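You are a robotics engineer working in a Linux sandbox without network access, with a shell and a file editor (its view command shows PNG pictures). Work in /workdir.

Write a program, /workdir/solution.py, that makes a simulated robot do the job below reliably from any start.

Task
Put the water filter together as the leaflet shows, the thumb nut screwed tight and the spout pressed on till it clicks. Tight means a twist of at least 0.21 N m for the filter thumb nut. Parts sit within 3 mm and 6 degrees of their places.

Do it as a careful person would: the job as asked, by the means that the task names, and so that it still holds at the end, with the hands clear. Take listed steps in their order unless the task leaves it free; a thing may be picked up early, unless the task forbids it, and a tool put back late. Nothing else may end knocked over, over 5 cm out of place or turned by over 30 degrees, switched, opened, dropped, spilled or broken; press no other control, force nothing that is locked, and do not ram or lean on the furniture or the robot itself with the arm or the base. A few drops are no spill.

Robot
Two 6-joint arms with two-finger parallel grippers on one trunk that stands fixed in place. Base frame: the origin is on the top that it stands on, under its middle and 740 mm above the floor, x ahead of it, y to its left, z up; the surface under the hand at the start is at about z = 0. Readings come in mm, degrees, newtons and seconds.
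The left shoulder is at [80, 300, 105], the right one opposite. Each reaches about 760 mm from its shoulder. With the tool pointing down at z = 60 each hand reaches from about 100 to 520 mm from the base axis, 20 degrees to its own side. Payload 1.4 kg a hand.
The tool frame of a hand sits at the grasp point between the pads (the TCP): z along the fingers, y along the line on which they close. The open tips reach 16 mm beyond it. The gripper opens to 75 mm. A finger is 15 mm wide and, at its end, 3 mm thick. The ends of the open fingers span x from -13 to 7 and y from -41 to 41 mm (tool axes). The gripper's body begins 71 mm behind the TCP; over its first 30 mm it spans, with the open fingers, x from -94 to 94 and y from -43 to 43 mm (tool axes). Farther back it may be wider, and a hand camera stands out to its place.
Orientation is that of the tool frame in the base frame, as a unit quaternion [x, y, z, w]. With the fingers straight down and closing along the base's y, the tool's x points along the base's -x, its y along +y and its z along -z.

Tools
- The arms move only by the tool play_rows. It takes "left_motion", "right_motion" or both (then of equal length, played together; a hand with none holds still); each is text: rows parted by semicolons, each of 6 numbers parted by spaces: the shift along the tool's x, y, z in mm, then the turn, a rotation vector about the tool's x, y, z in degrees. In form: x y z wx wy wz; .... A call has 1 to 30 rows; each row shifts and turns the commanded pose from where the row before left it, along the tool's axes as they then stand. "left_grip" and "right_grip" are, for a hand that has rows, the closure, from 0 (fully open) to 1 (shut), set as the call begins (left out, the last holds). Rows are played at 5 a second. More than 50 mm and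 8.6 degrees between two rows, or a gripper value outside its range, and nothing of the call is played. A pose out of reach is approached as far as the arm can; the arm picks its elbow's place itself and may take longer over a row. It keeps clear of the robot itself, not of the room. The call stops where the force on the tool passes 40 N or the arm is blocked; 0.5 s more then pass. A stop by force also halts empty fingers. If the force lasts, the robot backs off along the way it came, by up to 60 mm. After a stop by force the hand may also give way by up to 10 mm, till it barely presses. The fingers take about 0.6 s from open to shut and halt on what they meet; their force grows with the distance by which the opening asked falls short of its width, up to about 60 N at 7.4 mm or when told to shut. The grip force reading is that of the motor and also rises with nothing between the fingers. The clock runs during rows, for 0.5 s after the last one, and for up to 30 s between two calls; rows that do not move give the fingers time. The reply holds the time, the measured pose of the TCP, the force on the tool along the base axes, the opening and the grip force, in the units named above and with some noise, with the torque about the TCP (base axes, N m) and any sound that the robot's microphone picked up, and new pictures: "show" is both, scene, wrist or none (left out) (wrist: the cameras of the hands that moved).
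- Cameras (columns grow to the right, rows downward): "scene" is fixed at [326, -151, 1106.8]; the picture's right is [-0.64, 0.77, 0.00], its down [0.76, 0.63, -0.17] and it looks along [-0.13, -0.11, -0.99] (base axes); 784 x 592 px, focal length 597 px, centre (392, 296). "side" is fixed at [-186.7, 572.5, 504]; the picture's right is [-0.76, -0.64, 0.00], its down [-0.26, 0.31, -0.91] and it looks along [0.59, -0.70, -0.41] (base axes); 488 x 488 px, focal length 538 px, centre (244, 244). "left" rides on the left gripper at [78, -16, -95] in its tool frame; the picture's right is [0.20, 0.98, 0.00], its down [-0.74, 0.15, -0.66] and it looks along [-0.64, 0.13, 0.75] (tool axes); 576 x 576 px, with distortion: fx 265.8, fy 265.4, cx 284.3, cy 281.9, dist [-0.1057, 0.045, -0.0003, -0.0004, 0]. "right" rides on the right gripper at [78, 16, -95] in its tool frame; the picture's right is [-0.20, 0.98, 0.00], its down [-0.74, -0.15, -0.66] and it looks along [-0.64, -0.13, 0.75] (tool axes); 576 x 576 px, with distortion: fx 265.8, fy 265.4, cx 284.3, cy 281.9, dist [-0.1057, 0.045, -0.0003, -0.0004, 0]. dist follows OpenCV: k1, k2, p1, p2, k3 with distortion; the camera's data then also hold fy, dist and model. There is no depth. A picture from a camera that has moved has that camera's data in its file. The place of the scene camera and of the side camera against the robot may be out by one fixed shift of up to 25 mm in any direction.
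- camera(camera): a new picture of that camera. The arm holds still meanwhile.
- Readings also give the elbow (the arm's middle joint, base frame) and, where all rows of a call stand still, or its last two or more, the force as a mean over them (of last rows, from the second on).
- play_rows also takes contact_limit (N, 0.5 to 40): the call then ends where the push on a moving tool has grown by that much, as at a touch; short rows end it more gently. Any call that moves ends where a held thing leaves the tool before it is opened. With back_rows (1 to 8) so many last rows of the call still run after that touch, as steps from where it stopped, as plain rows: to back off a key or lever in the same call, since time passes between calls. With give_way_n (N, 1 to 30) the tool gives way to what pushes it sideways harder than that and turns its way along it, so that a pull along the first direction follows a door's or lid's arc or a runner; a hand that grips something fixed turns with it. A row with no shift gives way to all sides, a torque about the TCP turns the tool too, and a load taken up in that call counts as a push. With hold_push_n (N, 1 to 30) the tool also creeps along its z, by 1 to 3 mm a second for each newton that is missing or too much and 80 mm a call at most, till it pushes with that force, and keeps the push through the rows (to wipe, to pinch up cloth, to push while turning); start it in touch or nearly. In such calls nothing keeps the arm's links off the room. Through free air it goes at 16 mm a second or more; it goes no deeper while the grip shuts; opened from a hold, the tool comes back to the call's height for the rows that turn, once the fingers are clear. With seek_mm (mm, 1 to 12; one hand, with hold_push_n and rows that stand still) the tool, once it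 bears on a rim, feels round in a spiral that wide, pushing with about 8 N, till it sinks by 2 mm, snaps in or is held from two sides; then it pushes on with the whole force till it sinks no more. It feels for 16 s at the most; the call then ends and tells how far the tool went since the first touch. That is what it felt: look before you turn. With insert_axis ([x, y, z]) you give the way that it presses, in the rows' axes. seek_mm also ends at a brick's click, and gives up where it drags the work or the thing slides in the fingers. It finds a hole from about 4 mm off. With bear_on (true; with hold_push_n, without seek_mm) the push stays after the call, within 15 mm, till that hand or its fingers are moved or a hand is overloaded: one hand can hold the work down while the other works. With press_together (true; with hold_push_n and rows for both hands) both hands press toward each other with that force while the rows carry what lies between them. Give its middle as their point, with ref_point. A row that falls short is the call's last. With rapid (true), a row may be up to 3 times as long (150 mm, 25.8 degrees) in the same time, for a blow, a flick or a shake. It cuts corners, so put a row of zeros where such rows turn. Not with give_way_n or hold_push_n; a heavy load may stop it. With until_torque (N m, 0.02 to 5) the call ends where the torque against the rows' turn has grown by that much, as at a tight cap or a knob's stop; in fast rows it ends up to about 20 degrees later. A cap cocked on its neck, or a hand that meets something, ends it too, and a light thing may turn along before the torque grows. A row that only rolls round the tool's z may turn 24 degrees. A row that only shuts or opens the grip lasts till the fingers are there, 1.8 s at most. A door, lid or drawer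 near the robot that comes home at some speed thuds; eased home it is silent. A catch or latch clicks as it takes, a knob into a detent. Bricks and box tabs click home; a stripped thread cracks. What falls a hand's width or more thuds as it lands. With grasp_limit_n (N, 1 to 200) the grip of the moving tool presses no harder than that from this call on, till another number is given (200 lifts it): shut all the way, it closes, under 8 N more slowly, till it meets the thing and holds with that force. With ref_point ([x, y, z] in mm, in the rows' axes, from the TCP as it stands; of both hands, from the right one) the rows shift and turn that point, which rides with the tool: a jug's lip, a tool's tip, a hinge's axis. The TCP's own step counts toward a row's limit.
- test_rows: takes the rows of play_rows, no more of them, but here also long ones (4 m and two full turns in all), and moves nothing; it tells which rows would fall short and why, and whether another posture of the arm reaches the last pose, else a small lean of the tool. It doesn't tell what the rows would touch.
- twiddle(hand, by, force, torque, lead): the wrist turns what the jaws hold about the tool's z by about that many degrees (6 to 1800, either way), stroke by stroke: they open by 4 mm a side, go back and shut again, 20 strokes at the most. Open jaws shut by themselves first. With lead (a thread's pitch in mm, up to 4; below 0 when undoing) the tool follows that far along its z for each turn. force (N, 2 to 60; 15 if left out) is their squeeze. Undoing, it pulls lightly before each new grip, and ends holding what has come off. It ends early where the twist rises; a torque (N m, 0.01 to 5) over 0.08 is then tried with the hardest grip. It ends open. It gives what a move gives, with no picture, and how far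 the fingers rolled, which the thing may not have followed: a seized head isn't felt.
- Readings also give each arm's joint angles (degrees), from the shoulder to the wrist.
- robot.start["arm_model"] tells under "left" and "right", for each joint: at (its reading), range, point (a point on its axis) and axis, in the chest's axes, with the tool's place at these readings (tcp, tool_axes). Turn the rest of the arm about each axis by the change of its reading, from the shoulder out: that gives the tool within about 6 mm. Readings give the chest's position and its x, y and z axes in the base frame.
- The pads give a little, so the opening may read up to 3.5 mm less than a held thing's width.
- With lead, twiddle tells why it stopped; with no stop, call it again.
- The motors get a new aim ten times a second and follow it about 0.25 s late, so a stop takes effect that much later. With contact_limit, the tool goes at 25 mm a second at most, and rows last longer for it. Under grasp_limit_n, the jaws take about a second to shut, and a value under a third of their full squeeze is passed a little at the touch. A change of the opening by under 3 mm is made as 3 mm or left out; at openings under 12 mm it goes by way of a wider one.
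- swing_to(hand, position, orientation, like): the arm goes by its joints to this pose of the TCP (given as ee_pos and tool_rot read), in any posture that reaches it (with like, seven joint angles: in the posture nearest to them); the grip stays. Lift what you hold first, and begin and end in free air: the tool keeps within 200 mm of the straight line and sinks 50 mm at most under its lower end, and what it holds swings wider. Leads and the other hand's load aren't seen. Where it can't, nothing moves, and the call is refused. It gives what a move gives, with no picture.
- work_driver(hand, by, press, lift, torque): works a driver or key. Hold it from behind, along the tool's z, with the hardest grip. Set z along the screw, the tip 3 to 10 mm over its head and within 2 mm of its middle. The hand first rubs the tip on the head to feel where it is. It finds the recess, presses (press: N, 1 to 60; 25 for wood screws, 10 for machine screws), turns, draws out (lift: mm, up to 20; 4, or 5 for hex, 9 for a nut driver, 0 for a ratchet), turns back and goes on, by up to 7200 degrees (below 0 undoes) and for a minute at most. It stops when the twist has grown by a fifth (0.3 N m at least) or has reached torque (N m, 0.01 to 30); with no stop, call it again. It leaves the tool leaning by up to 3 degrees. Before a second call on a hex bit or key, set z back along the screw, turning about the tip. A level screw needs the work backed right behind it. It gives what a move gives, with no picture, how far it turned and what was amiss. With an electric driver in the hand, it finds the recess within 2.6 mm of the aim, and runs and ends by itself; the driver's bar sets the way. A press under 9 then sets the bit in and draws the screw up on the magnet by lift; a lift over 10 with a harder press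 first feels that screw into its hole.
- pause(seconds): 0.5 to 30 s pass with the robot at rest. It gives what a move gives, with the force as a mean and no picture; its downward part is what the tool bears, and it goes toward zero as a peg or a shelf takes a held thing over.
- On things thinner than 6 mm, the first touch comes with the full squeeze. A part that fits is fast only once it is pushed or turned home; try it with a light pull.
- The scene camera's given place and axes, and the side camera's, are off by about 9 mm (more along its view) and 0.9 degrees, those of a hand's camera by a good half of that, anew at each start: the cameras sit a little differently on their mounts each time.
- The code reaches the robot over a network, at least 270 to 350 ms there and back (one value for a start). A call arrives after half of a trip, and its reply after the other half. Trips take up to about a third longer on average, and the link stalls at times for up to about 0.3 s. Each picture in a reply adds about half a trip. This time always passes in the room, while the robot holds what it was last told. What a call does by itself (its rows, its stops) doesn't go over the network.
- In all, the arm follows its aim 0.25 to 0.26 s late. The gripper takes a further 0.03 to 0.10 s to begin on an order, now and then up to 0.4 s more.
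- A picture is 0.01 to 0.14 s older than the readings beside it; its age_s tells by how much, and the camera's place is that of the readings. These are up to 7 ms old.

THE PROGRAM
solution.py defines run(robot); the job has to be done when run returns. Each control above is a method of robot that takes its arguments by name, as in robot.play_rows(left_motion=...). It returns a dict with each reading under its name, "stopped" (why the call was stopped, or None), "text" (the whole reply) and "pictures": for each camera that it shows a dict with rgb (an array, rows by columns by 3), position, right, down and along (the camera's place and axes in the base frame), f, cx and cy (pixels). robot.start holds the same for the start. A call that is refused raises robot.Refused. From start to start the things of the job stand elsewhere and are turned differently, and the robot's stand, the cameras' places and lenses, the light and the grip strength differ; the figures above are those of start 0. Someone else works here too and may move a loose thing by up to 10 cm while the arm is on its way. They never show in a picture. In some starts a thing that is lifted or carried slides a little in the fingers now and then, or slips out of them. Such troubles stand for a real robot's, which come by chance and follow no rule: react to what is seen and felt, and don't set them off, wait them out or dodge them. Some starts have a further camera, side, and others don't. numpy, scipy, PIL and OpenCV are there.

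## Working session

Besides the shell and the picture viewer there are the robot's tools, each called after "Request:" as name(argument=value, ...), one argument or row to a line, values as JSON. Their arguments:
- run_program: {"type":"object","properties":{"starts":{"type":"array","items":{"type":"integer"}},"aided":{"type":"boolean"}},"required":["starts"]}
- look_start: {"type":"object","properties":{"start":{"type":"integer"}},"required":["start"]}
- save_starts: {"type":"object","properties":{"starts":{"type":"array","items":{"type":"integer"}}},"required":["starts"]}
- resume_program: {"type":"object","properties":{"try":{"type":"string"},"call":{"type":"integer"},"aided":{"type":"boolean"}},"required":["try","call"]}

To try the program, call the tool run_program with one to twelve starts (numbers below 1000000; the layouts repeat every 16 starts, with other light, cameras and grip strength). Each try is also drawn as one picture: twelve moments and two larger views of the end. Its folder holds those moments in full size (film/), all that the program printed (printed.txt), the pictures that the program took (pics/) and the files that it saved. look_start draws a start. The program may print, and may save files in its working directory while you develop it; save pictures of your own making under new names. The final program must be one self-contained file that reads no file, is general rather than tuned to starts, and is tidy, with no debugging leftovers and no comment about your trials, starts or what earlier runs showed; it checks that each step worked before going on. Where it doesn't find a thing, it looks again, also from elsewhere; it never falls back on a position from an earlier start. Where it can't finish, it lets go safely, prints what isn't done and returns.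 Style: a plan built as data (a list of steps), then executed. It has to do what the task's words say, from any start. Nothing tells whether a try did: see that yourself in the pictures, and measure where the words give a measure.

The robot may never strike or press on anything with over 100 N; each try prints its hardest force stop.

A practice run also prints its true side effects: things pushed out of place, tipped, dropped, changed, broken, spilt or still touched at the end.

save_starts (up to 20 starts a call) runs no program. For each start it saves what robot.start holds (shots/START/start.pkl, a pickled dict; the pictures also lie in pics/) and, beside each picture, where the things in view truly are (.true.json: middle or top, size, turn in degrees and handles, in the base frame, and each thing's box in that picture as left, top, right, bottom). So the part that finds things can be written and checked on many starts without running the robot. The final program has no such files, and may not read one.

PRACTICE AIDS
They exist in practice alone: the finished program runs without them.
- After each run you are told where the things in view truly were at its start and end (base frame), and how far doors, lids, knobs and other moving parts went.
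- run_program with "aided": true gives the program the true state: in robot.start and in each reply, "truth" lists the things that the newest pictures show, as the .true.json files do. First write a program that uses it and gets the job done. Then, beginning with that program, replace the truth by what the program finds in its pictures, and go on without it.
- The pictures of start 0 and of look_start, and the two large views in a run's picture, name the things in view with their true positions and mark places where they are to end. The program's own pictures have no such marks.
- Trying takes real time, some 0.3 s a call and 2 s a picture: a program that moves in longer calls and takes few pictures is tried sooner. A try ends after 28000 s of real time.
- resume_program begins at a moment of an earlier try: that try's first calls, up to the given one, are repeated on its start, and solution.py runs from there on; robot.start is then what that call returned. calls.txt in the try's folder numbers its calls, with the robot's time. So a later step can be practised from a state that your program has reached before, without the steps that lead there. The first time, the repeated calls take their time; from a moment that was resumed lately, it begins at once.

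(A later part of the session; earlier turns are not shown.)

```bash
cd /workdir && cat src/e_sight.py && cat xf.py
```

```text
# ---------------------------------------------------------------- fitting shapes to pictures

def lying(shift, yaw=0.0, tilt=0.03):
    """The uncertainty of a thing that rests on a level surface."""
    return np.array([shift, shift, 0.1, tilt, tilt, yaw])


class Thing(Frame):
    def __init__(self, belief, kind, pose, spread, parent=None, shape=None):
        super().__init__(belief, pose, spread, parent)
        self.kind, self.shape = kind, shape or SHAPES[kind]
        self.match = self.shown = 0.0
        self.found = self.confirmed = self.doubted = self.fallen = False
        self.clues, self.hints = [], []
        self.home, self.stray, self.pointing = pose.origin, 0.0, np.zeros(3)

    def doubt(self):
        """Note that it is not where it was, though probably within `stray` of its `home`."""
        if not self.doubted:
            self.clues, self.hints = [], []
        self.doubted = True

    def standing(self):
        """Whether it rests on the table or on other things, and is not in a hand."""
        return self.parent is None or isinstance(self.parent, Thing)

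    def middle(self):
        return self.pose(self.shape.height / 2.0 * EZ)


class Outline:
    """The edge pieces of one thing that show in a view, and how they move with the belief."""

    def __init__(self, view, thing, others):
        eye, pose = view.camera.pose, thing.pose
        points, facing = thing.shape.facing(pose.inverse()(eye.origin))
        points = pose(points)
        seen = eye.inverse()(points)
        unblocked = sample(view.open, view.project(seen)[None])[0] > 0.99
        free = facing & (seen[:, 2] > 15.0) & (unblocked | (thing is view.in_front))
        for other in others:
            if free.any() and other.shape.tubes:
                back = other.pose.inverse()
                slack = -0.7 if other is thing or thing.parent is other or thing.parent is other.parent is not None else 2.0
                free[free] = ~other.shape.hides(back(eye.origin), back(points[free]), slack)
        self.thing, self.count, self.share = thing, free.sum(), free.sum() / max(facing.sum(), 1)
        if self.count:
            halves = thing.shape.pieces[free, 3:6] @ pose.axes.T @ eye.axes
            self.pixels, self.along, self.normals = view.trace(seen[free], halves)
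            if thing.kind == "base" and np.linalg.norm(self.along, axis=1).sum() > 125.0:
                self.share = max(self.share, 0.3)
            slopes = np.stack([view.project(seen[free] + 0.01 * axis) - self.pixels for axis in eye.axes], -1) * 100.0
            lever = (points[free] - pose.origin)[:, None]
            relative = thing.jacobian() - levered(view.camera.jacobian(), pose.origin - eye.origin)
            self.motion = np.concatenate([slopes, np.radians(np.cross(lever, slopes))], -1) @ relative


def outlines(view, things, others):
    found = [Outline(view, thing, others) for thing in things]
    return [outline for outline in found if outline.count >= 10]


def coat_factor(view, shape, pixels_of):
    """Between 0.25 and 1: how well the picture has the shape's colours at `pixels_of` its spots."""
    factor = 1.0
    for colour, spots in shape.coats:
        coat = sample(view.colours()[colour], pixels_of(spots)).mean(1)
        factor = factor * (0.25 + 0.75 * ramp(coat, 0.05, 0.65)) ** (1.0 / len(shape.coats))
    return factor


def rough_step(cover, view, lines):
    """A draw from the belief that lays some outlines onto the picture's edges, by sampling."""
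    random = np.random.default_rng(len(lines))
    values, vectors = np.linalg.eigh(cover)
    root = vectors * np.sqrt(np.maximum(values, 0.0))
    picks = [random.permutation(line.count)[:max(120 // len(lines), 36)] for line in lines]
    motions = [line.motion[pick] @ root for line, pick in zip(lines, picks)]
    across = np.vstack([np.einsum("ka,kan->kn", line.normals[pick], motion) for line, pick, motion in zip(lines, picks, motions)])
    _, sizes, ways = np.linalg.svd(across / np.sqrt(len(across)), False)
    if np.linalg.norm(sizes) < 0.7:
        return np.zeros(len(root))
    sizes, ways = sizes[sizes > 0.2][:7], ways[sizes > 0.2][:7]
    best, width = np.zeros((1, len(sizes))), np.full(len(sizes), 1.4)
    for blur in [b for b in (6.0, 6.0, 4.0, 3.0, 2.0) if b < 1.5 * np.linalg.norm(sizes)] + [1.4, 1.0, 0.7]:
        centres = best[random.integers(len(best), size=1500)]
        draws = np.vstack([best, centres + random.normal(size=centres.shape) * width])
        score = 0.0
        for line, pick, motion in zip(lines, picks, motions):
            shifts = (draws @ (motion @ ways.T).reshape(-1, len(sizes)).T).reshape(len(draws), -1, 2)
            support = view.edge_support(line.pixels[pick] + shifts, line.normals[pick], blur, line.thing.shape.gains).mean(1)
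            if sizes[0] > 6.0:
                seen = view.camera.pose.inverse() * line.thing.pose
                support *= coat_factor(view, line.thing.shape, lambda spots: view.project(seen(spots)) + shifts.mean(1)[:, None])
            score = score + support / len(lines)
        best = draws[np.argsort(0.004 * np.sum(draws ** 2, 1) - score)[:30]]
        width = np.minimum(0.7, (0.5 if blur < 6.0 else 0.8) * blur / sizes)
    return root @ ways.T @ best[0]


def refine(belief, view, things, others, prior, total, spreads):
    """Gauss-Newton on the edges, the belief being `total` away from its prior; gives both anew."""
    cover = prior
    for spread in spreads:
        rows, offsets, weights = [], [], []
        for line in outlines(view, things, others):
            offset, weight = view.nearest_edges(line.pixels, line.along, line.normals, spread, line.thing.shape.gains)
            telling = 1.0 - 0.75 * sample(view.burnt, line.pixels[None])[0]
            line.thing.match = np.average((np.abs(offset) < 1.2 * spread) * ramp(weight, 0.2, 0.6), weights=telling)
            rows.append(np.einsum("ka,kan->kn", line.normals, line.motion))
            offsets.append(offset)
            weights.append(weight / (line.thing.shape.fuzz ** 2 * (1.0 + line.count / 25.0)))
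        if not rows:
            break
        rows, offsets, weights = np.vstack(rows), np.concatenate(offsets), np.concatenate(weights)
        step = np.zeros(len(total))
        for _ in range(3):
            weighted = rows.T * (weights / (1.0 + ((offsets - rows @ step) / (0.7 * spread)) ** 2))
            cover = np.linalg.solve(np.eye(len(total)) + prior @ (weighted @ rows), prior)
            step = cover @ (weighted @ (offsets + rows @ total)) - total
        belief.shift(step)
        total = total + step
    view.eye = view.camera.pose
    return (cover + cover.T) / 2.0, total


def absorb(belief, view, things, others):
    """Match the things all together and the rest one by one; update the belief with those found."""
    prior, total, found = belief.cover.copy(), np.zeros(len(belief.cover)), []
    for thing in things:
        line = Outline(view, thing, others)
        thing.match, thing.found = 0.0, False
        near = np.linalg.norm(thing.pose(0.7 * thing.shape.height * EZ) - view.eye.origin) < 1.7 * view.focal[0]
        thing.shown = line.share * (near and line.count >= 16 and not (thing.fallen and thing.doubted))
    shown = sorted((thing for thing in things if thing.shown > 0.25), key=lambda thing: (thing.kind in FAINT, thing.kind == "tray", thing.shown < 0.7))
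    trusted = [thing for thing in shown if thing.standing() and not thing.doubted and (thing.confirmed or thing.kind != "tray")]
    tries = [(trusted, 0.0)] + [([thing], 0.0) for thing in shown]
    tries += [([thing], 1.0) for thing in shown if thing.shown > 0.5 and not thing.parent]
    for group, nudge in tries:
        lines = outlines(view, [thing for thing in group if not thing.found], others)
        if not lines:
            continue
        group, extra = [line.thing for line in lines], np.zeros(len(total))
        extra[group[0].slots] = (nudge * lying(4.0, 5.0 * group[0].shape.turned)) ** 2
        loose = belief.cover + np.diag(extra)
        step = rough_step(loose, view, lines)
        belief.shift(step)
        cover, step = refine(belief, view, group, others, loose, step, (1.6, 1.1, 0.8))
        good = [line.thing for line in lines if line.thing.match > line.thing.shape.least + 0.1 * nudge + max(5.0 / line.count - 0.15, 0.0)]
        if 2 * len(good) < len(group):
            belief.shift(-step)
            continue
        if len(good) < len(group):
            cover, step = refine(belief, view, good, others, loose, step, (1.0, 0.8))
        belief.cover, prior, total, found = cover, prior + np.diag(extra), total + step, found + good
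        for thing in good:
            thing.found = True
    belief.cover, _ = refine(belief, view, found, others, prior, total, (1.0, 0.8))


def unexplained(view, things):
    """The same view with the things that are known left out."""
    rest = copy(view)
    rest.open, rest.maps = view.open.copy(), {"colours": view.colours()}
    for thing in things:
        points = (view.eye.inverse() * thing.pose)(thing.shape.pieces[:, :3])
        if thing.kind == "tray":
            for point, pixel in zip(points, view.project(points)):
                if point[2] > 40.0:
                    radius = int(1.0 + 8.0 * view.focal[0] / np.linalg.norm(point))
                    cv2.circle(rest.open, pixel.astype(int), radius, 0.0, -1)
        elif thing.kind not in ("ribs", "spout") and points[:, 2].min() > 20.0:
            rest.block(points[(thing.shape.pieces[:, 2] < 40.0) | (thing.kind != "base")])
    return rest


def likeness(views, shape, axes, origins, blur, most):
    """How well some views show the shape at each of some places that lie close together.

    The lower, middle and upper third of the outline all have to show; `blur` is in mm.
    """
    support, room, count = np.zeros((3, len(origins), 3))
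    for view in views:
        eye = view.eye
        back = eye.inverse()
        points, facing = shape.facing(axes.T @ (eye.origin - origins.mean(0)))
        pick = np.flatnonzero(facing)
        pick = pick[np.argsort(shape.pieces[pick, 2], kind="stable")][np.linspace(0, len(pick) - 1, most).astype(int)]
        pixels, _, normals = view.trace(back(origins[:, None] + points[pick] @ axes.T), shape.pieces[pick, 3:6] @ axes.T @ eye.axes)
        scale = view.focal[0] / np.linalg.norm(eye.origin - origins.mean(0))
        width = 2.0 ** np.round(np.log2(np.clip(blur * scale, 0.5, 8.0)))
        free = sample(view.open, pixels)
        coat = coat_factor(view, shape, lambda spots: view.project(back(origins[:, None] + spots @ axes.T)))
        edges = view.edge_support(pixels, normals, width, shape.gains) * free
        support += (edges.T * coat).T.reshape(len(origins), 3, -1).mean(2)
        room += free.reshape(len(origins), 3, -1).mean(2)
        count += 1.0
    return np.prod(np.maximum(support / np.maximum(room, 0.7 * count ** 0.7), 0.02), 1) ** (1.0 / 3.0)


def sightings(views, shape, posture, low, high, rest):
    """The best places (score, pose) for a shape in a posture between two corners, best first.

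    `rest` turns points of the table into the places at which the thing could stand there.
    """
    def scores(origins, yaw, blur, most):
        pose = Pose(turn(EZ, yaw)) * posture
        return likeness(views, shape, pose.axes, origins + pose.origin, blur * step, most)

    span = shape.turns if posture is UPRIGHT else (360.0, 12.0 if shape.height > 50.0 else 30.0)
    turns = np.arange(0.0, *span) if span else np.zeros(1)
    step = float(np.clip(shape.radius / 6.0, 3.0 if posture is UPRIGHT else 5.0, 12.0))
    tile = np.mgrid[:16, :16, :1].reshape(3, -1).T * step
    seeds = []
    for corner in np.mgrid[low[0]:high[0]:16 * step, low[1]:high[1]:16 * step].reshape(2, -1).T:
        origins = tile + at_height(corner, 0.0)
        origins = rest(origins[np.all(origins[:, :2] < high[:2], 1)])
        origins = origins[views[-1].shows(origins)]
        for yaw in turns if len(origins) else ():
            score = scores(origins, yaw, 0.4, 48)
            seeds += [(score[k], origins[k], yaw) for k in np.argsort(-score)[:3]]
    seeds.sort(key=lambda seed: -seed[0])
    tried, found = [], []
    for _, origin, yaw in seeds:
        if len(found) < 8 and all(np.linalg.norm(origin - o) > 2.5 * step or abs(wrap(yaw - y)) > 65.0 for o, y in tried):
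            tried.append((origin, yaw))
            for share, blur, wide in ((0.5, 0.2, 2), (0.2, 0.08, 10), (0.08, 0.0, 2)):
                origins = origin + (np.mgrid[-2:3, -2:3, :1].reshape(3, -1).T * share * step)
                yaws = yaw + (np.arange(-wide, wide + 1) * share * span[1] if span else turns)
                table = np.array([scores(origins, y, blur, 150) for y in yaws])
                i, k = np.unravel_index(np.argmax(table), table.shape)
                origin, yaw = origins[k], yaws[i]
            found.append((table.max(), Pose(turn(EZ, yaw), origin) * posture))
    return sorted(found, key=lambda pair: -pair[0])


LOAD,FROM,UPTO=None,0,16
def run(robot):
    robot=Spy(robot)
    job=load(LOAD,robot) if LOAD else Job(Cell(robot))
    t0=time.process_time()
    for k in range(FROM,UPTO):
        log('== step',k,PLAN[k][0],'call',DBG['calls'],'t %.0f'%(DBG.get('last') or {}).get('time',0),'cpu %.0f'%(time.process_time()-t0))
        try:
            carry_out(job,*PLAN[k])
        except (Trouble,robot.Refused) as e:
            print('STOPPED',k,repr(e)); save(job,'fail')
            with suppress(Trouble,robot.Refused): job.leave_off()
            return
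        if k==0: report(job.cell)
        save(job,'p%d'%k)
    print('DONE t %.0f'%DBG['last']['time'])
```

```bash
cd /workdir && sed -n 1,380p src/h_job.py
```

```text
# ---------------------------------------------------------------- holds

class Grip:
    """How a kind of part is held: `holds` are poses of the tool in the part's axes, best first."""

    def __init__(self, width, spare, force, holds):
        self.width, self.open, self.force, self.holds = width, min(width + spare, OPEN), force, holds


def pinch(axes, point, depth=11.0):
    """The tool's pose with a point between the pads, `depth` beyond the TCP."""
    return Pose(axes, np.asarray(point, float) - axes @ [(depth - 15.0) / 2.0, 0.0, depth])


def round_grip(width, force, z, leans, depth=11.0):
    return Grip(width, 16.0, force, [pinch(attitude(0.0, lean), [0.0, 0.0, z], depth) for lean in leans])


def ring_holds(leans, depth=13.0):
    return [pinch(turn(EY, -lean) @ attitude(yaw, 0.0), [-26.0, 0.0, 2.0], depth) for lean in leans for yaw in (90.0, -90.0)]


def spout_holds(leans, yaws=(0.0, 180.0), z=94.0):
    return [pinch(attitude(yaw, lean), [0.0, 0.0, z]) for lean in leans for yaw in yaws]


def grip_for(thing):
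    return (FALLEN_GRIPS if thing.fallen else GRIPS)[thing.kind]


GRIPS = {
    "ring": Grip(4.0, 9.0, 15.0, ring_holds((25.0, 33.0, 42.0))),
    "disc": round_grip(44.0, 36.0, 4.2, (16.0, 24.0, 32.0, 40.0), 13.5),
    "sleeve": round_grip(55.5, 15.0, 85.0, (34.0, 42.0, 26.0, 50.0)),
    "lid": round_grip(59.0, 40.0, 11.0, (14.0, 22.0, 30.0, 38.0)),
    "nut": round_grip(31.0, 40.0, 12.0, (12.0, 20.0, 28.0, 36.0)),
    "spout": Grip(7.4, 20.0, 45.0, spout_holds((18.0, 26.0, 34.0, 42.0))),
    **{name + " cartridge": round_grip(44.0, 30.0, 20.0, (16.0, 24.0, 32.0, 40.0)) for name in ("carbon", "resin", "mineral")},
}
SIDE_LEANS = (56.0, -48.0, 68.0, -62.0, 85.0, -80.0, 105.0, -105.0)
FALLEN_GRIPS = {
    **{kind: round_grip(grip.width, grip.force, 0.6 * SHAPES[kind].height, SIDE_LEANS) if SHAPES[kind].postures else grip
       for kind, grip in GRIPS.items()},
    "ring": Grip(4.0, 9.0, 15.0, ring_holds((25.0, 33.0)) + ring_holds((18.0, 6.0), 14.5)),
    "spout": Grip(7.4, 16.0, 45.0, spout_holds(SIDE_LEANS, (90.0, -90.0), 54.0)),
}
WIDE = ("ring", "sleeve")
ROD_TOP, ROD_SHOULDER = 164.0, 134.0
NIPPLE_TOP, SPOUT_SEAT = 39.0, 26.0
NUT_START, NUT_SEAT = 159.3, 152.0
SLACKS = {"sleeve": 4.0, "lid": 4.0, "nut": 3.8, "spout": 4.0}
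TWIST = 0.31
PROBES = ((0.0, 0.0), (0.0, 0.0), (1.6, 0.0), (1.6, 180.0), (1.6, 90.0), (1.6, -90.0), (3.2, 0.0), (3.2, 180.0))


# ---------------------------------------------------------------- the job

class Job:
    """The steps of the work. Each checks its result and raises Trouble where that is wanting."""

    def __init__(self, cell):
        self.cell = cell
        self.base = next(thing for thing in cell.unseen + cell.things if thing.kind == "base")
        self.arm, self.source, self.taken, self.setbacks = cell.arms[0], None, None, 0
        self.fitted, self.idle_twists, self.shunned = [], [], []

    def part(self, kind):
        """The next part of a kind, searched for if need be."""
        loose = [thing for thing in self.cell.all(kind) if thing not in self.fitted]
        loose.sort(key=lambda thing: thing.standing() * (1e4 * (thing.parent is None) + 1e4 * thing.doubted
                                                         + np.linalg.norm(thing.pose.origin - self.base.pose.origin)))
        thing = (loose + [thing for thing in self.cell.unseen if thing.kind == kind])[0]
        self.cell.hunt(thing)
        self.cell.hunt(self.base)
        return thing

    # -- choosing

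    def spins(self, arm, hold, poses):
        """(cost, poses) for a round part turned about its axis; at best the hand leans outward, or comes from above."""
        toward = poses[0].axes[:, 2] if poses[0].toppled() else poses[0].origin - arm.stand
        yaw = bearing(toward) - bearing(hold.axes[:, 2])
        return [(abs(aside) / 30.0, [pose * Pose(righted(pose.axes).T @ turn(EZ, yaw + aside)) for pose in poses])
                for aside in sorted(np.arange(-120.0, 121.0, 10.0), key=abs)]

    def sources(self, thing, pose, arm, hold):
        return [(0.0, [pose])] if thing.shape.turned else self.spins(arm, hold, [pose])

    def targets(self, thing, arm, hold):
        if thing.kind == "spout":
            return [(abs(off) / 60.0, [self.base.pose * Pose(turn(EZ, off), [NIPPLE, 0.0, z]) for z in (NIPPLE_TOP + 20.0, SPOUT_SEAT)])
                    for off in sorted(np.arange(-170.0, 181.0, 10.0), key=abs)]
        return self.spins(arm, hold, [self.base.pose * Pose(None, z * EZ) for z in (ROD_TOP + 20.0, ROD_TOP - 8.0)])

    def stance(self, thing, arm, hold, options):
        """The merit of the best of some (cost, poses of a part) for a hold, and its first pose."""
        cell, grip, best = self.cell, grip_for(thing), (-np.inf, None)
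        for cost, poses in options:
            if best[0] > 8.0 - cost:
                break
            merit = min(8.0, *(cell.ease(arm, pose * hold) for pose in poses))
            if merit > -3.0:
                merit = min(merit, 4.0 + 8.0 * min(cell.clearance(arm, pose * hold, gap, [thing])
                                                   for pose in poses for gap in (grip.open, grip.width)))
            if any(np.linalg.norm((poses[0] * hold).minus(pose)) < 20.0 for pose in self.shunned):
                merit = min(merit, 1.0)
            best = max(best, (merit - cost * (merit > 0.0) * min(merit, 8.0) / 8.0, poses[0]), key=lambda pair: pair[0])
        return best

    def choose(self, thing, start, end=None):
        """The best (merit, arm, tool's pose in the part's axes) to take a part from a pose to another, or to its pin."""
        choices = []
        for arm, (rank, hold) in product(self.cell.arms, enumerate(grip_for(thing).holds)):
            merit, pose = self.stance(thing, arm, hold, self.sources(thing, start, arm, hold))
            if merit > -3.0:
                options = self.sources(thing, end, arm, hold) if end else self.targets(thing, arm, hold)
                merit = min(merit, self.stance(thing, arm, hold, options)[0])
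            choices.append((merit * (1.0 - (merit > 0.0) * min(rank, 8) / 16.0), arm, start.inverse() * pose * hold))
        note("choose", thing.kind, np.array([c[0] for c in choices]))
        return max(choices, key=lambda choice: choice[0])

    def spots(self, thing):
        """Free poses on and between the trays in which a part could be set down as it lies, nearest first."""
        cell, middle = self.cell, thing.middle()
        sides = sorted(tray.pose.origin[1] for tray in cell.all("tray"))
        places = cell.places(thing, np.mgrid[220.0:341.0:40.0, sides[0]:sides[1] + 1.0:40.0, :1.0].reshape(3, -1).T)
        balls = thing_balls(thing)
        foot = Pose(None, at_height(middle, np.min(balls[:, 2] - balls[:, 3]) - 1.0))
        for place, yaw in product(sorted(places, key=lambda place: np.linalg.norm(place - middle)),
                                  (0.0, 60.0, -60.0, 120.0, -120.0, 180.0) if thing.pose.toppled() else (0.0,)):
            move = Pose(turn(EZ, yaw), place) * foot.inverse()
            if all(np.min(room_to(other, move(balls[:, :3])) - balls[:, 3]) > 25.0 * (other.kind not in ("tray", "ribs"))
                   for other in cell.things if other is not thing):
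                yield move * thing.pose

    # -- picking

    def balk(self, pose, why):
        """Give up a grasp; the next attempt prefers another pose of the tool."""
        self.shunned.append(pose)
        raise Mishap(why)

    def approach(self, thing, arm, grasp):
        """Bring the open fingers round a part by sight."""
        cell, self.arm = self.cell, arm
        top = np.max(thing.pose(thing.shape.pieces[:, :3])[:, 2])
        clear = top - (thing.pose * grasp)([0.0, 0.0, 16.0])[2]
        for lift, move in ((clear + 45.0, cell.travel), (clear + 8.0, Arm.glide)):
            goal = thing.pose * grasp
            move(arm, cell.raised(arm, goal, goal.origin[2] + lift), grip=grip_for(thing).open)
            cell.look(arm)
            if not thing.found and not thing.parent and not thing.doubted:
                cell.look(arm)
            shifted, turned = np.linalg.norm((thing.pose * grasp).minus(goal).reshape(2, 3), axis=1)
            if thing.doubted or self.base.doubted and thing.parent or shifted > 12.0 or turned > 15.0:
                self.balk(goal, "the %s does not show where it was" % thing.kind)
        goal = thing.pose * grasp
        arm.settle(goal, TIPS, 1.7, 0.8 if thing.pose.toppled() else 6.0)
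        note("at", arm.pose.minus(goal))
        if np.linalg.norm(arm.pose(TIPS) - goal(TIPS)) > 8.0:
            self.balk(goal, "something keeps the fingers from the %s" % thing.kind)

    def seize(self, thing, grasp):
        """Shut the fingers; they centre the part and square it up between them."""
        arm, grip = self.arm, grip_for(thing)
        arm.grip(0.0, rows=8, grasp_limit_n=grip.force)
        note("gap", arm.gap)
        if not max(grip.width - 5.0, 0.8) < arm.gap < grip.width + 3.5:
            if not thing.parent:
                self.lose(thing)
            self.balk(arm.pose, "the fingers did not get the %s" % thing.kind)
        self.source, self.taken, self.setbacks = thing.pose, arm.pose, 0
        pinched = thing.pose(grasp(TIPS))
        centred = pinched - arm.pose.inverse()(pinched)[1] * arm.pose.axes[:, 1]
        yaw = arm.pose.minus(thing.pose * grasp)[5] * (thing.shape.turned or thing.pose.toppled())
        thing.put(Pose(turn(EZ, yaw), centred) * Pose(None, -pinched) * thing.pose, np.zeros(6), arm)
        thing.loosen([0.7, 0.4, 0.6, 1.0, 1.0, 1.0] if thing.kind in FAINT else [1.0, 0.6, 0.8, 2.0, 3.0, 2.0], TIPS)
        arm.held = thing

    def take(self, thing, arm, grasp):
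        self.approach(thing, arm, grasp)
        self.seize(thing, grasp)
        arm.heard = arm.other.heard = ""
        if not self.threaded(thing):
            self.cell.rise(arm, arm.pose.origin[2] + 45.0)
        self.watch()
        note("in hand", thing.local.minus(grasp.inverse()), np.degrees(thing.pose.axes[:2, 2]))

    def pick(self, thing):
        """Take a part so that it can be fitted; where no hand can do that, first lay it elsewhere."""
        for last in (False, False, True):
            if (thing.kind == "spout" or thing.fallen) and not thing.parent:
                for swing in (55.0, -55.0):
                    self.cell.inspect(thing.middle(), swing)
                self.cell.hunt(thing)
            merit, arm, grasp = self.choose(thing, thing.pose)
            if last or merit > (0.0 if thing.fallen else -3.0) or thing.parent or not self.relay(thing):
                break
            self.cell.hunt(thing)
        if merit < -3.0:
            raise Trouble("no hand can get at the %s" % thing.kind)
        self.take(thing, arm, grasp)

    def relay(self, thing):
        """Move a part to where a hand can take it to its pin; tell whether there was such a place."""
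        for spot in self.spots(thing):
            merit, arm, grasp = self.choose(thing, thing.pose, spot)
            if merit > 0.0 and self.choose(thing, spot)[0] > 2.5:
                self.take(thing, arm, grasp)
                hold = thing.local.inverse()
                self.set_down(self.stance(thing, arm, hold, self.sources(thing, spot, arm, hold))[1] * hold)
                return True
        return False

    def holding(self):
        return self.arm.held and self.arm.gap > max(grip_for(self.arm.held).width - 9.0, 0.8)

    def askew(self):
        """Whether the held part has swung far round between the pads."""
        thing = self.arm.held
        swung = self.source.inverse() * self.taken * thing.local
        return swung.axes[2, 2] < np.cos(np.radians(45.0 if thing.kind == "spout" else 15.0))

    def watch(self):
        """Look, allowing for the held part to have moved in the fingers; tell whether it shows."""
        arm, thing = self.arm, self.arm.held
        thing.loosen(np.array([0.5, 0.2, 0.5, 0.4, 1.5, 0.4]) * (0.4 if thing.kind in FAINT else 1.0), TIPS)
        held, view = thing.local, self.cell.look(arm)
        if not self.holding():
            raise Mishap("the %s has slipped out" % thing.kind)
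        if not thing.found or thing.match < (0.6 if thing.kind == "nut" else 0.7):
            self.seek_in_hand(view, held)
        if self.askew():
            raise Mishap("the %s has turned in the fingers" % thing.kind)
        return thing.found

    def slid_pose(self, view, held, angles, rates):
        """The likeliest pose of a part that has moved between the pads from where it was `held`.

        `rates` are the costs of a millimetre down, of one across, and of any swing at all.
        """
        arm, thing, offers = self.arm, self.arm.held, []
        down = unit(arm.pose.axes[2] * [-1.0, 0.0, -1.0])
        slides = np.mgrid[-12:max(13.0, 0.22 * thing.shape.height):1.5, -12:13:1.5].reshape(2, -1).T
        for angle in angles:
            swung = Pose(turn(EY, angle), TIPS) * Pose(None, -TIPS) * held
            axes, origins = arm.pose.axes @ swung.axes, arm.pose(swung.origin + slides @ [down, np.cross(down, EY)])
            costs = np.linalg.norm(slides * rates[:2], axis=1) + rates[2] * (angle != 0.0) + 0.001 * abs(angle)
            scores = likeness([view], thing.shape, axes, origins, 0.4, 108 if thing.kind in FAINT else 72) - costs
            offers.append((scores.max(), Pose(axes, origins[np.argmax(scores)])))
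        return max(offers, key=lambda offer: offer[0])[1]

    def seek_in_hand(self, view, held):
        """Search for the held part where it may have moved to in the fingers; keep that place if it fits much better."""
        arm, thing, belief = self.arm, self.arm.held, self.cell.belief
        before, cover, found, match = thing.local, belief.cover.copy(), thing.found, thing.match
        angles = np.arange(-15.0, 16.0, 5.0) if found else np.arange(-75.0, 76.0, 5.0)
        rates, swing = ((0.002, 0.015, 0.045), 1.0) if thing.kind in FAINT else ((0.004, 0.004, 0.0), 3.0)
        thing.put(self.slid_pose(view, held, angles, rates), [1.5, 0.6, 1.5, 1.2, swing, 1.2], arm)
        absorb(belief, view, [thing], self.cell.things)
        note("slid?", thing.found, "%.2f -> %.2f" % (match, thing.match), thing.local.minus(before))
        needed = max(0.72, match + 0.25) if thing.kind in FAINT else max(0.62, match + 0.1)
        if thing.match < needed + 0.002 * np.linalg.norm(thing.local.minus(before)[3:]):
            thing.local, belief.cover, thing.found, thing.match = before, cover, found, match

    # -- placing

    def axis(self, thing):
        """Where on the base a part goes, and the height of the pin that it goes onto."""
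        return (NIPPLE, NIPPLE_TOP) if thing.kind == "spout" else (0.0, ROD_TOP)

    def offset(self, thing):
        """A part's place, measured from the foot of its pin in the base's axes."""
        return self.base.pose.inverse()(thing.pose.origin) - self.axis(thing)[0] * EX

    def astride(self, thing):
        return np.linalg.norm(self.offset(thing)[:2])

    def threaded(self, thing):
        return (self.offset(thing)[2] < self.axis(thing)[1] - 2.0 and thing.pose.axes[2, 2] > np.cos(np.radians(14.0))
                and self.astride(thing) < (20.0 if thing.kind in WIDE else 6.0))

    def over(self, z, aside=0.0, axes=None):
        """The tool's pose with the held part upright on its pin's axis, its foot at a height."""
        thing = self.arm.held
        place = self.base.pose([self.axis(thing)[0], 0.0, z]) + aside
        return Pose(righted(thing.pose.axes) if axes is None else axes, place) * thing.local.inverse()

    def lower(self, z, aside=0.0, **options):
        """Take the held part along its pin's axis; tell how far above that height it has stayed.

        A part that clicks home too soon, or hardly shows and bears on its pin too soon, has sunk in the fingers.
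        """
        arm, thing, top = self.arm, self.arm.held, self.axis(self.arm.held)[1]
        arm.glide(arm.trimmed(self.over(z, aside), thing.local.origin), 8.0, **options)
        note_offset(self, arm, z)
        borne = self.offset(thing)[2] > max(z, top) + 3.5 and arm.force[2] > 4.5
        if thing.kind == "spout" and self.clicked():
            self.sunk_to(SPOUT_SEAT)
        elif borne and thing.match < 0.6 and thing.kind not in WIDE:
            self.sunk_to(top)
            raise Mishap("the %s has slid down in the fingers" % thing.kind)
        return self.offset(thing)[2] - z

    def sunk_to(self, z):
        thing = self.arm.held
        thing.put(Pose(None, (z - self.offset(thing)[2]) * EZ) * thing.pose, [1.0, 0.6, 1.0, 1.2, 1.5, 1.2], self.arm)

    def carry(self):
        """Bring the held part over its pin, following the base if it has moved; if the hand hides it, look from aside."""
        cell, arm, thing, checked = self.cell, self.arm, self.arm.held, False
        for _ in range(4):
            cell.hunt(self.base)
            hold = thing.local.inverse()
            merit, pose = self.stance(thing, arm, hold, self.targets(thing, arm, hold))
            if merit < -3.0:
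                self.put_back()
                raise Mishap("the %s cannot be fitted as it is held" % thing.kind)
            cell.travel(arm, pose * hold)
            self.watch()
            if (self.base.found or checked and not self.base.doubted) and self.astride(thing) < 12.0:
                return
            if not self.base.found and not self.base.doubted:
                checked = cell.inspect(self.base.pose([20.0, 0.0, 40.0]), 0.0, arm) and self.base.found
        raise Mishap("the base does not show under the %s" % thing.kind)

    def feel_pin(self):
        """Rest the held part on its pin's tip, beside its bore, where pictures tell too roughly how low it hangs.

        That is so for the nut, which goes on by a few millimetres only, and for a spout that hardly shows.
        """
        arm, thing, top = self.arm, self.arm.held, self.axis(self.arm.held)[1]
        if thing.kind == "spout" and thing.match < 0.6:
            for height in np.arange(15.0, -2.0, -4.0):
                self.lower(top + height, 5.0 * self.base.pose.axes[:, 0], free=0.0)
        elif thing.kind == "nut":
            for height in (10.0, -6.0):
                self.lower(top + height, 5.0 * arm.pose.axes[:, 1], free=0.0)
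            if abs(self.offset(thing)[2] - top) > 1.5:
                self.sunk_to(top)

    def enter(self, z, slack):
        """Centre the held part over its pin, lower it to a height, and see that it has gone on."""
        arm, thing, top = self.arm, self.arm.held, self.axis(self.arm.held)[1]
        self.feel_pin()
        self.lower(top + 8.0)
        seen = self.watch()
        if self.base.doubted or self.astride(thing) > 8.0:
            raise Mishap("the %s is no longer over its place" % thing.kind)
        if self.astride(thing) > 0.7 or self.offset(thing)[2] > top + 9.0:
            arm.settle(self.over(top + 5.0), thing.local.origin, [0.9, 0.9, 4.0])
            note_offset(self, arm, "settled")
        down = self.slide(z, slack)
        if seen > self.watch() and thing.kind not in FAINT and not arm.dazzled():
            self.put_back()
            raise Mishap("the %s no longer shows in the fingers" % thing.kind)
        if down and self.threaded(thing):
            return
        if thing.kind == "nut" and thing.fallen:
            self.put_back()
            thing.pointing = -thing.pointing
            raise Mishap("the nut does not go on with this end first")
        self.lift_off()
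        raise Mishap("the %s has missed its pin" % thing.kind)

    def slide(self, z, slack):
        """Lower the held part to within `slack` of a height, centring it where it catches; tell whether it got there."""
        thing = self.arm.held
        sight = bearing(thing.pose.origin - self.arm.camera.pose.origin)
        for k, (far, way) in enumerate(PROBES):
            if k > 1 and thing.kind == "sleeve" and self.offset(thing)[2] > 60.0:
                self.return_sleeve()
                raise Mishap("the sleeve does not go over the cartridges")
            if k:
                self.lower(self.offset(thing)[2] + 6.0)
                self.watch()
            if z > self.offset(thing)[2] or self.lower(z, far * heading(sight + way), free=slack + 1.0) < slack:
                return True
        return False
```

```bash
cd /workdir && sed -n 380,709p src/h_job.py; cat src/i_plan.py
```

```text
    def lowest(self, seat):
        """The least height to which the hand can take the held part without meeting anything."""
        cell, arm, thing = self.cell, self.arm, self.arm.held
        for z in np.arange(seat, ROD_TOP - 9.0, 1.5):
            pose = self.over(z)
            if cell.ease(arm, pose) > 1.0 and cell.clearance(arm, pose, grip_for(thing).open, [thing]) > 2.0:
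                return z
        return max(seat, ROD_TOP - 9.0)

    def let_go(self):
        arm, thing = self.arm, self.arm.held
        arm.grip(grip_for(thing).open)
        arm.held = None
        return thing

    def expect(self, thing, z):
        """Take a part just let go to rest on its pin at a height; draw the fingers out from under a spout's arch."""
        play = 1.5 if thing.kind in WIDE else 0.5
        pose = Pose(righted(thing.pose.axes), self.base.pose([self.axis(thing)[0], 0.0, z]))
        tilt = 2.0 if thing.kind == "spout" else 0.7
        thing.put(pose, [play, play, 1.0, tilt, tilt, 2.0 * thing.shape.turned], self.base)
        hooked, thing.fallen = thing.fallen and thing.kind == "spout", False
        if hooked:
            self.arm.glide(self.arm.pose * Pose(None, -22.0 * EZ), 8.0)

    def lose(self, thing):
        """Take a part to have fallen somewhere near."""
        thing.pointing = at_height(thing.pose.axes[:, 2], 0.0)
        thing.put(Pose(righted(thing.pose.axes), at_height(thing.middle(), 0.0)), lying(15.0))
        thing.fallen, thing.home, thing.stray = True, thing.pose.origin, 250.0
        thing.doubt()
        self.fitted = [other for other in self.fitted if other is not thing]

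    def put_back(self):
        """Set the held part down where it was taken from."""
        cell, arm, thing = self.cell, self.arm, self.arm.held
        self.lift_off()
        goal, middle = self.source * thing.local.inverse(), thing.shape.height / 2.0 * EZ
        if cell.ease(arm, goal) < 0.0 or self.askew() and thing.shape.height < 50.0:
            goal = Pose(self.taken.axes, self.source(middle) - self.taken.axes @ thing.local(middle))
        self.set_down(goal)

    def return_sleeve(self):
        """Stand the sleeve down again: once it has moved in the fingers it shows too faintly to be led by sight."""
        arm = self.arm
        self.lift_off()
        pose = self.slid_pose(self.cell.look(arm), arm.held.local, np.arange(-45.0, 46.0, 3.0), (0.001, 0.001, 0.0))
        arm.held.put(pose, np.ones(6), arm)
        note("sleeve is", (self.source.inverse() * self.taken * arm.held.local).minus(Pose()))
        self.put_back()

    def set_down(self, goal):
        cell, arm = self.cell, self.arm
        cell.travel(arm, cell.raised(arm, goal, goal.origin[2] + 45.0))
        arm.glide(goal, 8.0, free=0.0)
        self.lose(self.let_go())
        cell.rise(arm)

    def lift_off(self):
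        """Raise the held part clear of its pin, if it is near that."""
        thing = self.arm.held
        if self.astride(thing) < 40.0:
            bottom = thing.pose(thing.shape.pieces[:, :3])[:, 2].min()
            self.cell.rise(self.arm, self.arm.pose.origin[2] + self.axis(thing)[1] + 20.0 - bottom)

    def sleeved(self, swing):
        """Look whether the sleeve is on: it mirrors the white base, so the black cartridge looks pale behind it."""
        self.cell.hunt(self.base)
        view = self.cell.inspect(self.base.pose(70.0 * EZ), swing, self.arm)
        if not view or not self.base.found:
            return False
        front = bearing(view.eye.origin - self.base.pose.origin)
        side = np.array([22.0 * heading(front + a) + z * EZ for a in range(-40, 41, 10) for z in (-6.0, 0.0, 6.0, 11.0)])
        black, white = (view.brightness(self.cell.all(name + " cartridge")[0].middle() + side) for name in ("carbon", "mineral"))
        note("veil %.2f" % (black / white), view.eye.origin - self.base.pose.origin)
        return black > 0.64 * white

    def seated(self, thing, seat):
        """Look whether a part lies at its height on its pin, and not caught above it."""
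        cell, arm, (x, top) = self.cell, self.arm, self.axis(thing)
        self.expect(thing, seat)
        cell.rise(arm, 210.0)
        views = [cell.look(arm)]
        if thing.kind == "sleeve" and not any(map(self.sleeved, (0.0, 50.0, -50.0))):
            self.lose(thing)
            raise Mishap("the sleeve is not round the cartridges")
        for swing, hand in ((50.0, arm), (-50.0, arm), (0.0, arm.other)):
            if not thing.found:
                cell.hunt(self.base)
                views += filter(None, [cell.inspect(thing.middle(), swing, hand)])
        note("seat", thing.found, "%.2f" % thing.match, self.offset(thing))
        if not thing.found:
            play = 3.0 if thing.kind in WIDE else 0.7
            places = self.base.pose(np.mgrid[-2:3, -2:3, seat:top + 2.0].reshape(3, -1).T * [play, play, 1.0] + x * EX)
            scores = likeness(views, thing.shape, thing.pose.axes, places, 0.0, 90)
            note("scan", scores.max(), self.base.pose.inverse()(places[np.argmax(scores)]))
            if scores.max() < 0.3:
                self.lose(thing)
                raise Mishap("the %s is not on its pin" % thing.kind)
            thing.put(Pose(thing.pose.axes, places[np.argmax(scores)]), [1.0, 1.0, 1.0, 2.0, 2.0, 2.0 * thing.shape.turned], self.base)
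        return abs(self.offset(thing)[2] - seat) < 3.0 and self.astride(thing) < 3.5

    # -- the steps

    def survey(self):
        cell = self.cell
        for arm in cell.arms:
            cell.rise(arm)
            cell.park(arm)
        cell.overview()
        for thing in [thing for thing in cell.things + cell.unseen if thing.kind in ON_TABLE]:
            cell.hunt(thing)
        for tray in cell.all("tray"):
            matches = [tray.match for swing in (0.0, 60.0, -60.0) if cell.inspect(tray.pose.origin, swing)]
            if not tray.confirmed or max(matches, default=0.0) < 0.72:
                tray.doubt()
                raise Mishap("a tray does not show from close by")
        for thing in list(cell.unseen):
            cell.hunt(thing)
        cell.inspect(self.base.pose([20.0, 0.0, 40.0]))

    def thread(self, kind, seat):
        """Put a part onto its pin and see it down to its seat."""
        thing = self.arm.held or self.part(kind)
        if thing.parent is not self.base or not self.seated(thing, seat):
            if not self.arm.held:
                self.pick(thing)
            slack = SLACKS.get(kind, 6.0)
            if not self.threaded(thing):
                self.carry()
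                self.enter(max(self.axis(thing)[1] - 9.0, seat - 2.0), slack)
            end = seat + 3.0 if kind in ("nut", "spout") else self.lowest(seat + 1.0)
            for z in (ROD_SHOULDER - 10.0, end) if end < ROD_SHOULDER - 14.0 else (end,):
                self.slide(z, slack)
            if not self.seated(self.let_go(), seat):
                raise Mishap("the %s does not sit in its place" % kind)
        self.fitted.append(thing)

    def on_nut(self, arm, lean, angle):
        nut = self.cell.all("nut")[0]
        return pinch(attitude(bearing(self.base.pose.origin - arm.stand) + angle, lean), self.base.pose([0.0, 0.0, nut.local.origin[2] + 12.0]))

    def sweep(self):
        """The arm, its lean, and the angles between which it can turn the nut."""
        self.cell.hunt(self.base)
        choices = []
        for arm, lean in product(self.cell.arms, (12.0, 17.0, 23.0, 30.0, 38.0, 46.0)):
            ends = [next((a for a in sense * np.arange(0.0, 100.0, 4.0) if self.cell.ease(arm, self.on_nut(arm, lean, a + 4.0 * sense)) < 3.0),
                         sense * 100.0) for sense in (1.0, -1.0)]
            choices.append((ends[0] - ends[1] - 2.0 * lean, arm, lean, *ends))
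        _, arm, lean, high, low = max(choices, key=lambda choice: choice[0])
        if high - low < 40.0:
            raise Trouble("no hand can turn the nut")
        return arm, lean, high, low

    def wind_back(self, arm, lean, angle):
        """Take the open fingers round the nut to an angle, and centre them on it by sight."""
        nut, grip = self.cell.all("nut")[0], GRIPS["nut"]
        if arm is self.arm and np.linalg.norm(arm.pose(TIPS) - nut.pose([0.0, 0.0, 12.0])) < 9.0:
            now = wrap(bearing(-arm.pose.axes[:, 0]) - bearing(self.base.pose.origin - arm.stand))
            angles = np.r_[np.linspace(now, angle, int(abs(angle - now) / 17.0) + 2)[1:-1], angle - 5.0, angle - 1.5, angle]
            arm.follow([arm.aim(self.on_nut(arm, lean, a)) for a in angles], rapid=True, free=0.0)
        else:
            self.approach(nut, arm, nut.pose.inverse() * self.on_nut(arm, lean, angle))
        nut.loosen([0.1, 0.1, 0.5, 0.1, 0.1, 0.0])
        self.base.loosen(lying(0.8, 2.0))
        self.cell.look(arm)
        miss = np.linalg.norm(arm.pose(TIPS) - self.on_nut(arm, lean, angle)(TIPS))
        note("nut", nut.found, nut.local.origin, "miss %.1f" % miss, "base", self.base.pose.origin[:2], "%.1f" % bearing(self.base.pose.axes[:, 0]))
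        if self.base.doubted or miss > (grip.open - grip.width) / 2.0:
            raise Mishap("the nut is not between the fingers")
        if miss > 1.2:
            arm.glide(arm.trimmed(self.on_nut(arm, lean, angle), TIPS))

    def wind(self, arm, lean, angles, push, **options):
        """Turn the gripped nut through some angles, bearing down on it; gives the twist that is read."""
        whole = arm.follow([arm.bearing_down(arm.aim(self.on_nut(arm, lean, a)), push) for a in angles], rest=2, free=0.0, **options)
        note("wind", "%.0f" % angles[-1], "T %.2f" % arm.torque[2], "F", arm.force, "gap", arm.gap, "off", self.base.pose.inverse()(arm.pose(TIPS)))
        if arm.gap < GRIPS["nut"].width - 6.0:
            raise Mishap("the nut has left the fingers")
        return arm.torque[2] if whole else np.inf

    def idle(self):
        """The twist that is read while the nut runs free: the wrist's own friction."""
        return np.median(self.idle_twists or [0.1])

    def run_down(self):
        """Turn the nut with a light grip, stroke by stroke, till it is about to bear on the lid."""
        nut = self.cell.all("nut")[0]
        if nut.parent is not self.base:
            self.thread("nut", NUT_START)
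        elif not nut.found and not self.seated(nut, nut.local.origin[2]):
            raise Mishap("the nut is not where it was on the rod")
        arm, lean, high, low = self.sweep()
        note("sweep", arm.name, lean, high, low)
        angles = np.linspace(high, low, int((high - low) / 15.0) + 2)[1:]
        for _ in range(int(4000.0 / (high - low))):
            self.wind_back(arm, lean, high)
            left = nut.local.origin[2] - NUT_SEAT
            if left < 1.2:
                return
            twist = self.wind(arm, lean, angles, 1.5, wait=3, grip=0.0, grasp_limit_n=12.0, rapid=True, until_torque=0.25)
            arm.grip(GRIPS["nut"].open, rows=2)
            if left < 2.5 and twist > self.idle() + 0.1:
                return
            self.idle_twists.append(min(twist, 0.2))
        raise Trouble("the nut does not go down")

    def tighten(self):
        """Turn the nut on in small steps till the twist is well over what is asked; bearing down keeps the base still."""
        (arm, lean, high, low), push = self.sweep(), 12.0
        for _ in range(int(1000.0 / (high - low)) + 1):
            self.wind_back(arm, lean, high)
            arm.grip(0.0, grasp_limit_n=45.0)
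            angle, twist, stiff = high, 0.0, 0.0
            while angle > low + 6.0 and twist < TWIST and stiff < 60.0:
                step = min(24.0 if twist < 0.15 and angle < high else 12.0, angle - low)
                angle -= step
                twist = self.wind(arm, lean, angle + step * np.array([0.6, 0.2, 0.0]), push) - self.idle()
                stiff = stiff + step if twist >= 0.15 else 0.0
            self.wind(arm, lean, [angle + 1.0], 0.0)
            arm.grip(GRIPS["nut"].open)
            if twist >= TWIST or stiff >= 60.0 and twist >= TWIST - 0.04:
                print("The thumb nut is tight: %.2f N m." % twist)
                self.cell.rise(arm)
                return
            push = min(push + 5.0 * (stiff >= 60.0), 22.0)
        raise Trouble("the nut does not get tight")

    def aim_spout(self):
        """Turn the spout on its nipple till a look shows it pointing about outward; end holding it there."""
        cell, spout = self.cell, self.cell.all("spout")[0]
        holds, turns = spout_holds((12.0, 6.0, 18.0, 26.0)), ((1.0, 0.0), (0.6, 4.0), (0.3, 5.0))
        for _ in range(7):
            cell.hunt(self.base)
            yaw, choices = bearing(spout.local.axes[:, 0]), []
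            for arm, (rank, hold), (share, cost) in product(cell.arms, enumerate(holds), turns):
                poses = [self.base.pose * Pose(turn(EZ, yaw * (1.0 - k)), spout.local.origin) for k in (0.0, share / 2.0, share)]
                merit = self.stance(spout, arm, hold, [(0.0, poses)])[0]
                if merit > -3.0:
                    choices.append((min(merit, 5.0) - 0.3 * rank * (merit > 0.0) - cost, arm, hold, share))
            if not choices:
                break
            merit, arm, hold, share = max(choices, key=lambda choice: choice[0])
            note("spout yaw %.1f" % yaw, arm.name, share, merit, bearing(hold.axes[:, 2]), np.degrees(np.arccos(-hold.axes[2, 2])))
            self.approach(spout, arm, hold)
            self.seize(spout, hold)
            self.watch()
            for _ in range(2):
                self.turn_spout(yaw * (1.0 - share))
            if share == 1.0 and abs(yaw) < 12.0:
                return
            if not self.seated(self.let_go(), SPOUT_SEAT + 1.0):
                raise Mishap("the spout has come off its nipple")
        raise Trouble("the spout cannot be turned outward")

    def turn_spout(self, yaw):
        arm, spout = self.arm, self.arm.held
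        pose = self.base.pose.inverse() * spout.pose
        now = bearing(pose.axes[:, 0])
        if abs(now - yaw) > 1.2:
            yaws = np.r_[np.linspace(now, yaw, int(abs(now - yaw) / 5.0) + 2)[1:], yaw]
            arm.follow([arm.aim(self.over(pose.origin[2], axes=self.base.pose.axes @ turn(EZ, a))) for a in yaws], free=0.0)
            self.base.loosen(lying(0.5, 0.7))
            self.watch()
        note("turned", self.offset(spout), "%.1f" % bearing((self.base.pose.inverse() * spout.pose).axes[:, 0]), np.degrees(spout.pose.axes[:2, 2]), arm.force)

    def clicked(self):
        return any("snap" in arm.heard for arm in self.cell.arms)

    def press_spout(self):
        """Press the spout down harder and harder till it clicks, and see that it points outward."""
        spout = self.cell.all("spout")[0]
        if self.arm.held:
            self.expect(self.let_go(), SPOUT_SEAT + 1.0)
        if spout.parent is not self.base:
            self.thread("spout", SPOUT_SEAT + 1.0)
        if not self.clicked():
            self.aim_spout()
            arm = self.arm
            rest = arm.q + arm.bias
            for force in np.arange(8.0, 45.0, 5.0):
                if not self.clicked() and arm.force[2] < 33.0:
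                    arm.send(arm.spaced([arm.bearing_down(rest, force)]) + [arm.bearing_down(rest, force)] * 3)
                    note("press", force, arm.force, arm.torque, self.offset(spout), arm.heard)
            arm.send(arm.spaced([rest]) + [rest])
            self.let_go()
        if not self.seated(spout, SPOUT_SEAT) or not self.clicked():
            raise Mishap("the spout has not clicked home")
        note("spout", spout.found, self.offset(spout), bearing(spout.local.axes[:, 0]))
        if abs(bearing(spout.local.axes[:, 0])) > 6.0:
            raise Trouble("the spout does not point outward")

    def withdraw(self):
        for arm in self.cell.arms:
            self.cell.park(arm)

    # -- when things go wrong

    def regroup(self):
        """Get the hand into free air after a mishap; a part that is held badly or has failed often is set down."""
        arm, thing = self.arm, self.arm.held
        self.setbacks += 1
        if thing and not self.holding():
            arm.held = None
            if self.astride(thing) < 20.0:
                self.expect(thing, self.offset(thing)[2])
            else:
                self.lose(thing)
        if not arm.held:
            arm.grip(min(arm.gap + 16.0, OPEN))
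            self.cell.rise(arm)
            arm.grip(OPEN, rows=2)
        elif self.askew() or self.setbacks > 2 and not self.threaded(thing):
            self.put_back()
        elif not self.threaded(thing):
            self.lift_off()
            self.cell.rise(arm)

    def leave_off(self):
        """Let go safely and take the hands out of the way."""
        if self.holding() and not self.threaded(self.arm.held):
            self.put_back()
        self.arm.grip(min(self.arm.gap + 16.0, OPEN))
        self.arm.held = None
        self.cell.rise(self.arm)
        self.withdraw()


# ---------------------------------------------------------------- the plan

PLAN = [
    ("find the parts", Job.survey, ()),
    ("fit the seal ring", Job.thread, ("ring", 22.0)),
    ("fit the first strainer disc", Job.thread, ("disc", 22.0)),
    ("fit the carbon cartridge", Job.thread, ("carbon cartridge", 29.0)),
    ("fit the second strainer disc", Job.thread, ("disc", 59.0)),
    ("fit the resin cartridge", Job.thread, ("resin cartridge", 66.0)),
    ("fit the third strainer disc", Job.thread, ("disc", 96.0)),
    ("fit the mineral cartridge", Job.thread, ("mineral cartridge", 103.0)),
    ("fit the sleeve", Job.thread, ("sleeve", 26.0)),
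    ("fit the lid", Job.thread, ("lid", 136.0)),
    ("set the thumb nut on the rod", Job.thread, ("nut", NUT_START)),
    ("run the thumb nut down", Job.run_down, ()),
    ("screw the thumb nut tight", Job.tighten, ()),
    ("set the spout on its nipple", Job.thread, ("spout", SPOUT_SEAT + 1.0)),
    ("press the spout on", Job.press_spout, ()),
    ("take the hands clear", Job.withdraw, ()),
]
ATTEMPTS = 10


def carry_out(job, label, action, arguments):
    """Do one step, starting it anew after a mishap."""
    for attempt in range(ATTEMPTS):
        try:
            if attempt:
                job.regroup()
            return action(job, *arguments)
        except Mishap as mishap:
            print("%s: %s" % (label, mishap))
    raise Trouble("it went wrong %d times" % ATTEMPTS)


def run(robot):
    job = Job(Cell(robot))
    for done, step in enumerate(PLAN):
        try:
            carry_out(job, *step)
        except (Trouble, robot.Refused) as trouble:
            print("Stopped: %s. Not done: %s." % (trouble, "; ".join(label for label, _, _ in PLAN[done:])))
            with suppress(Trouble, robot.Refused):
                job.leave_off()
            return
    print("The water filter is assembled.")
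```

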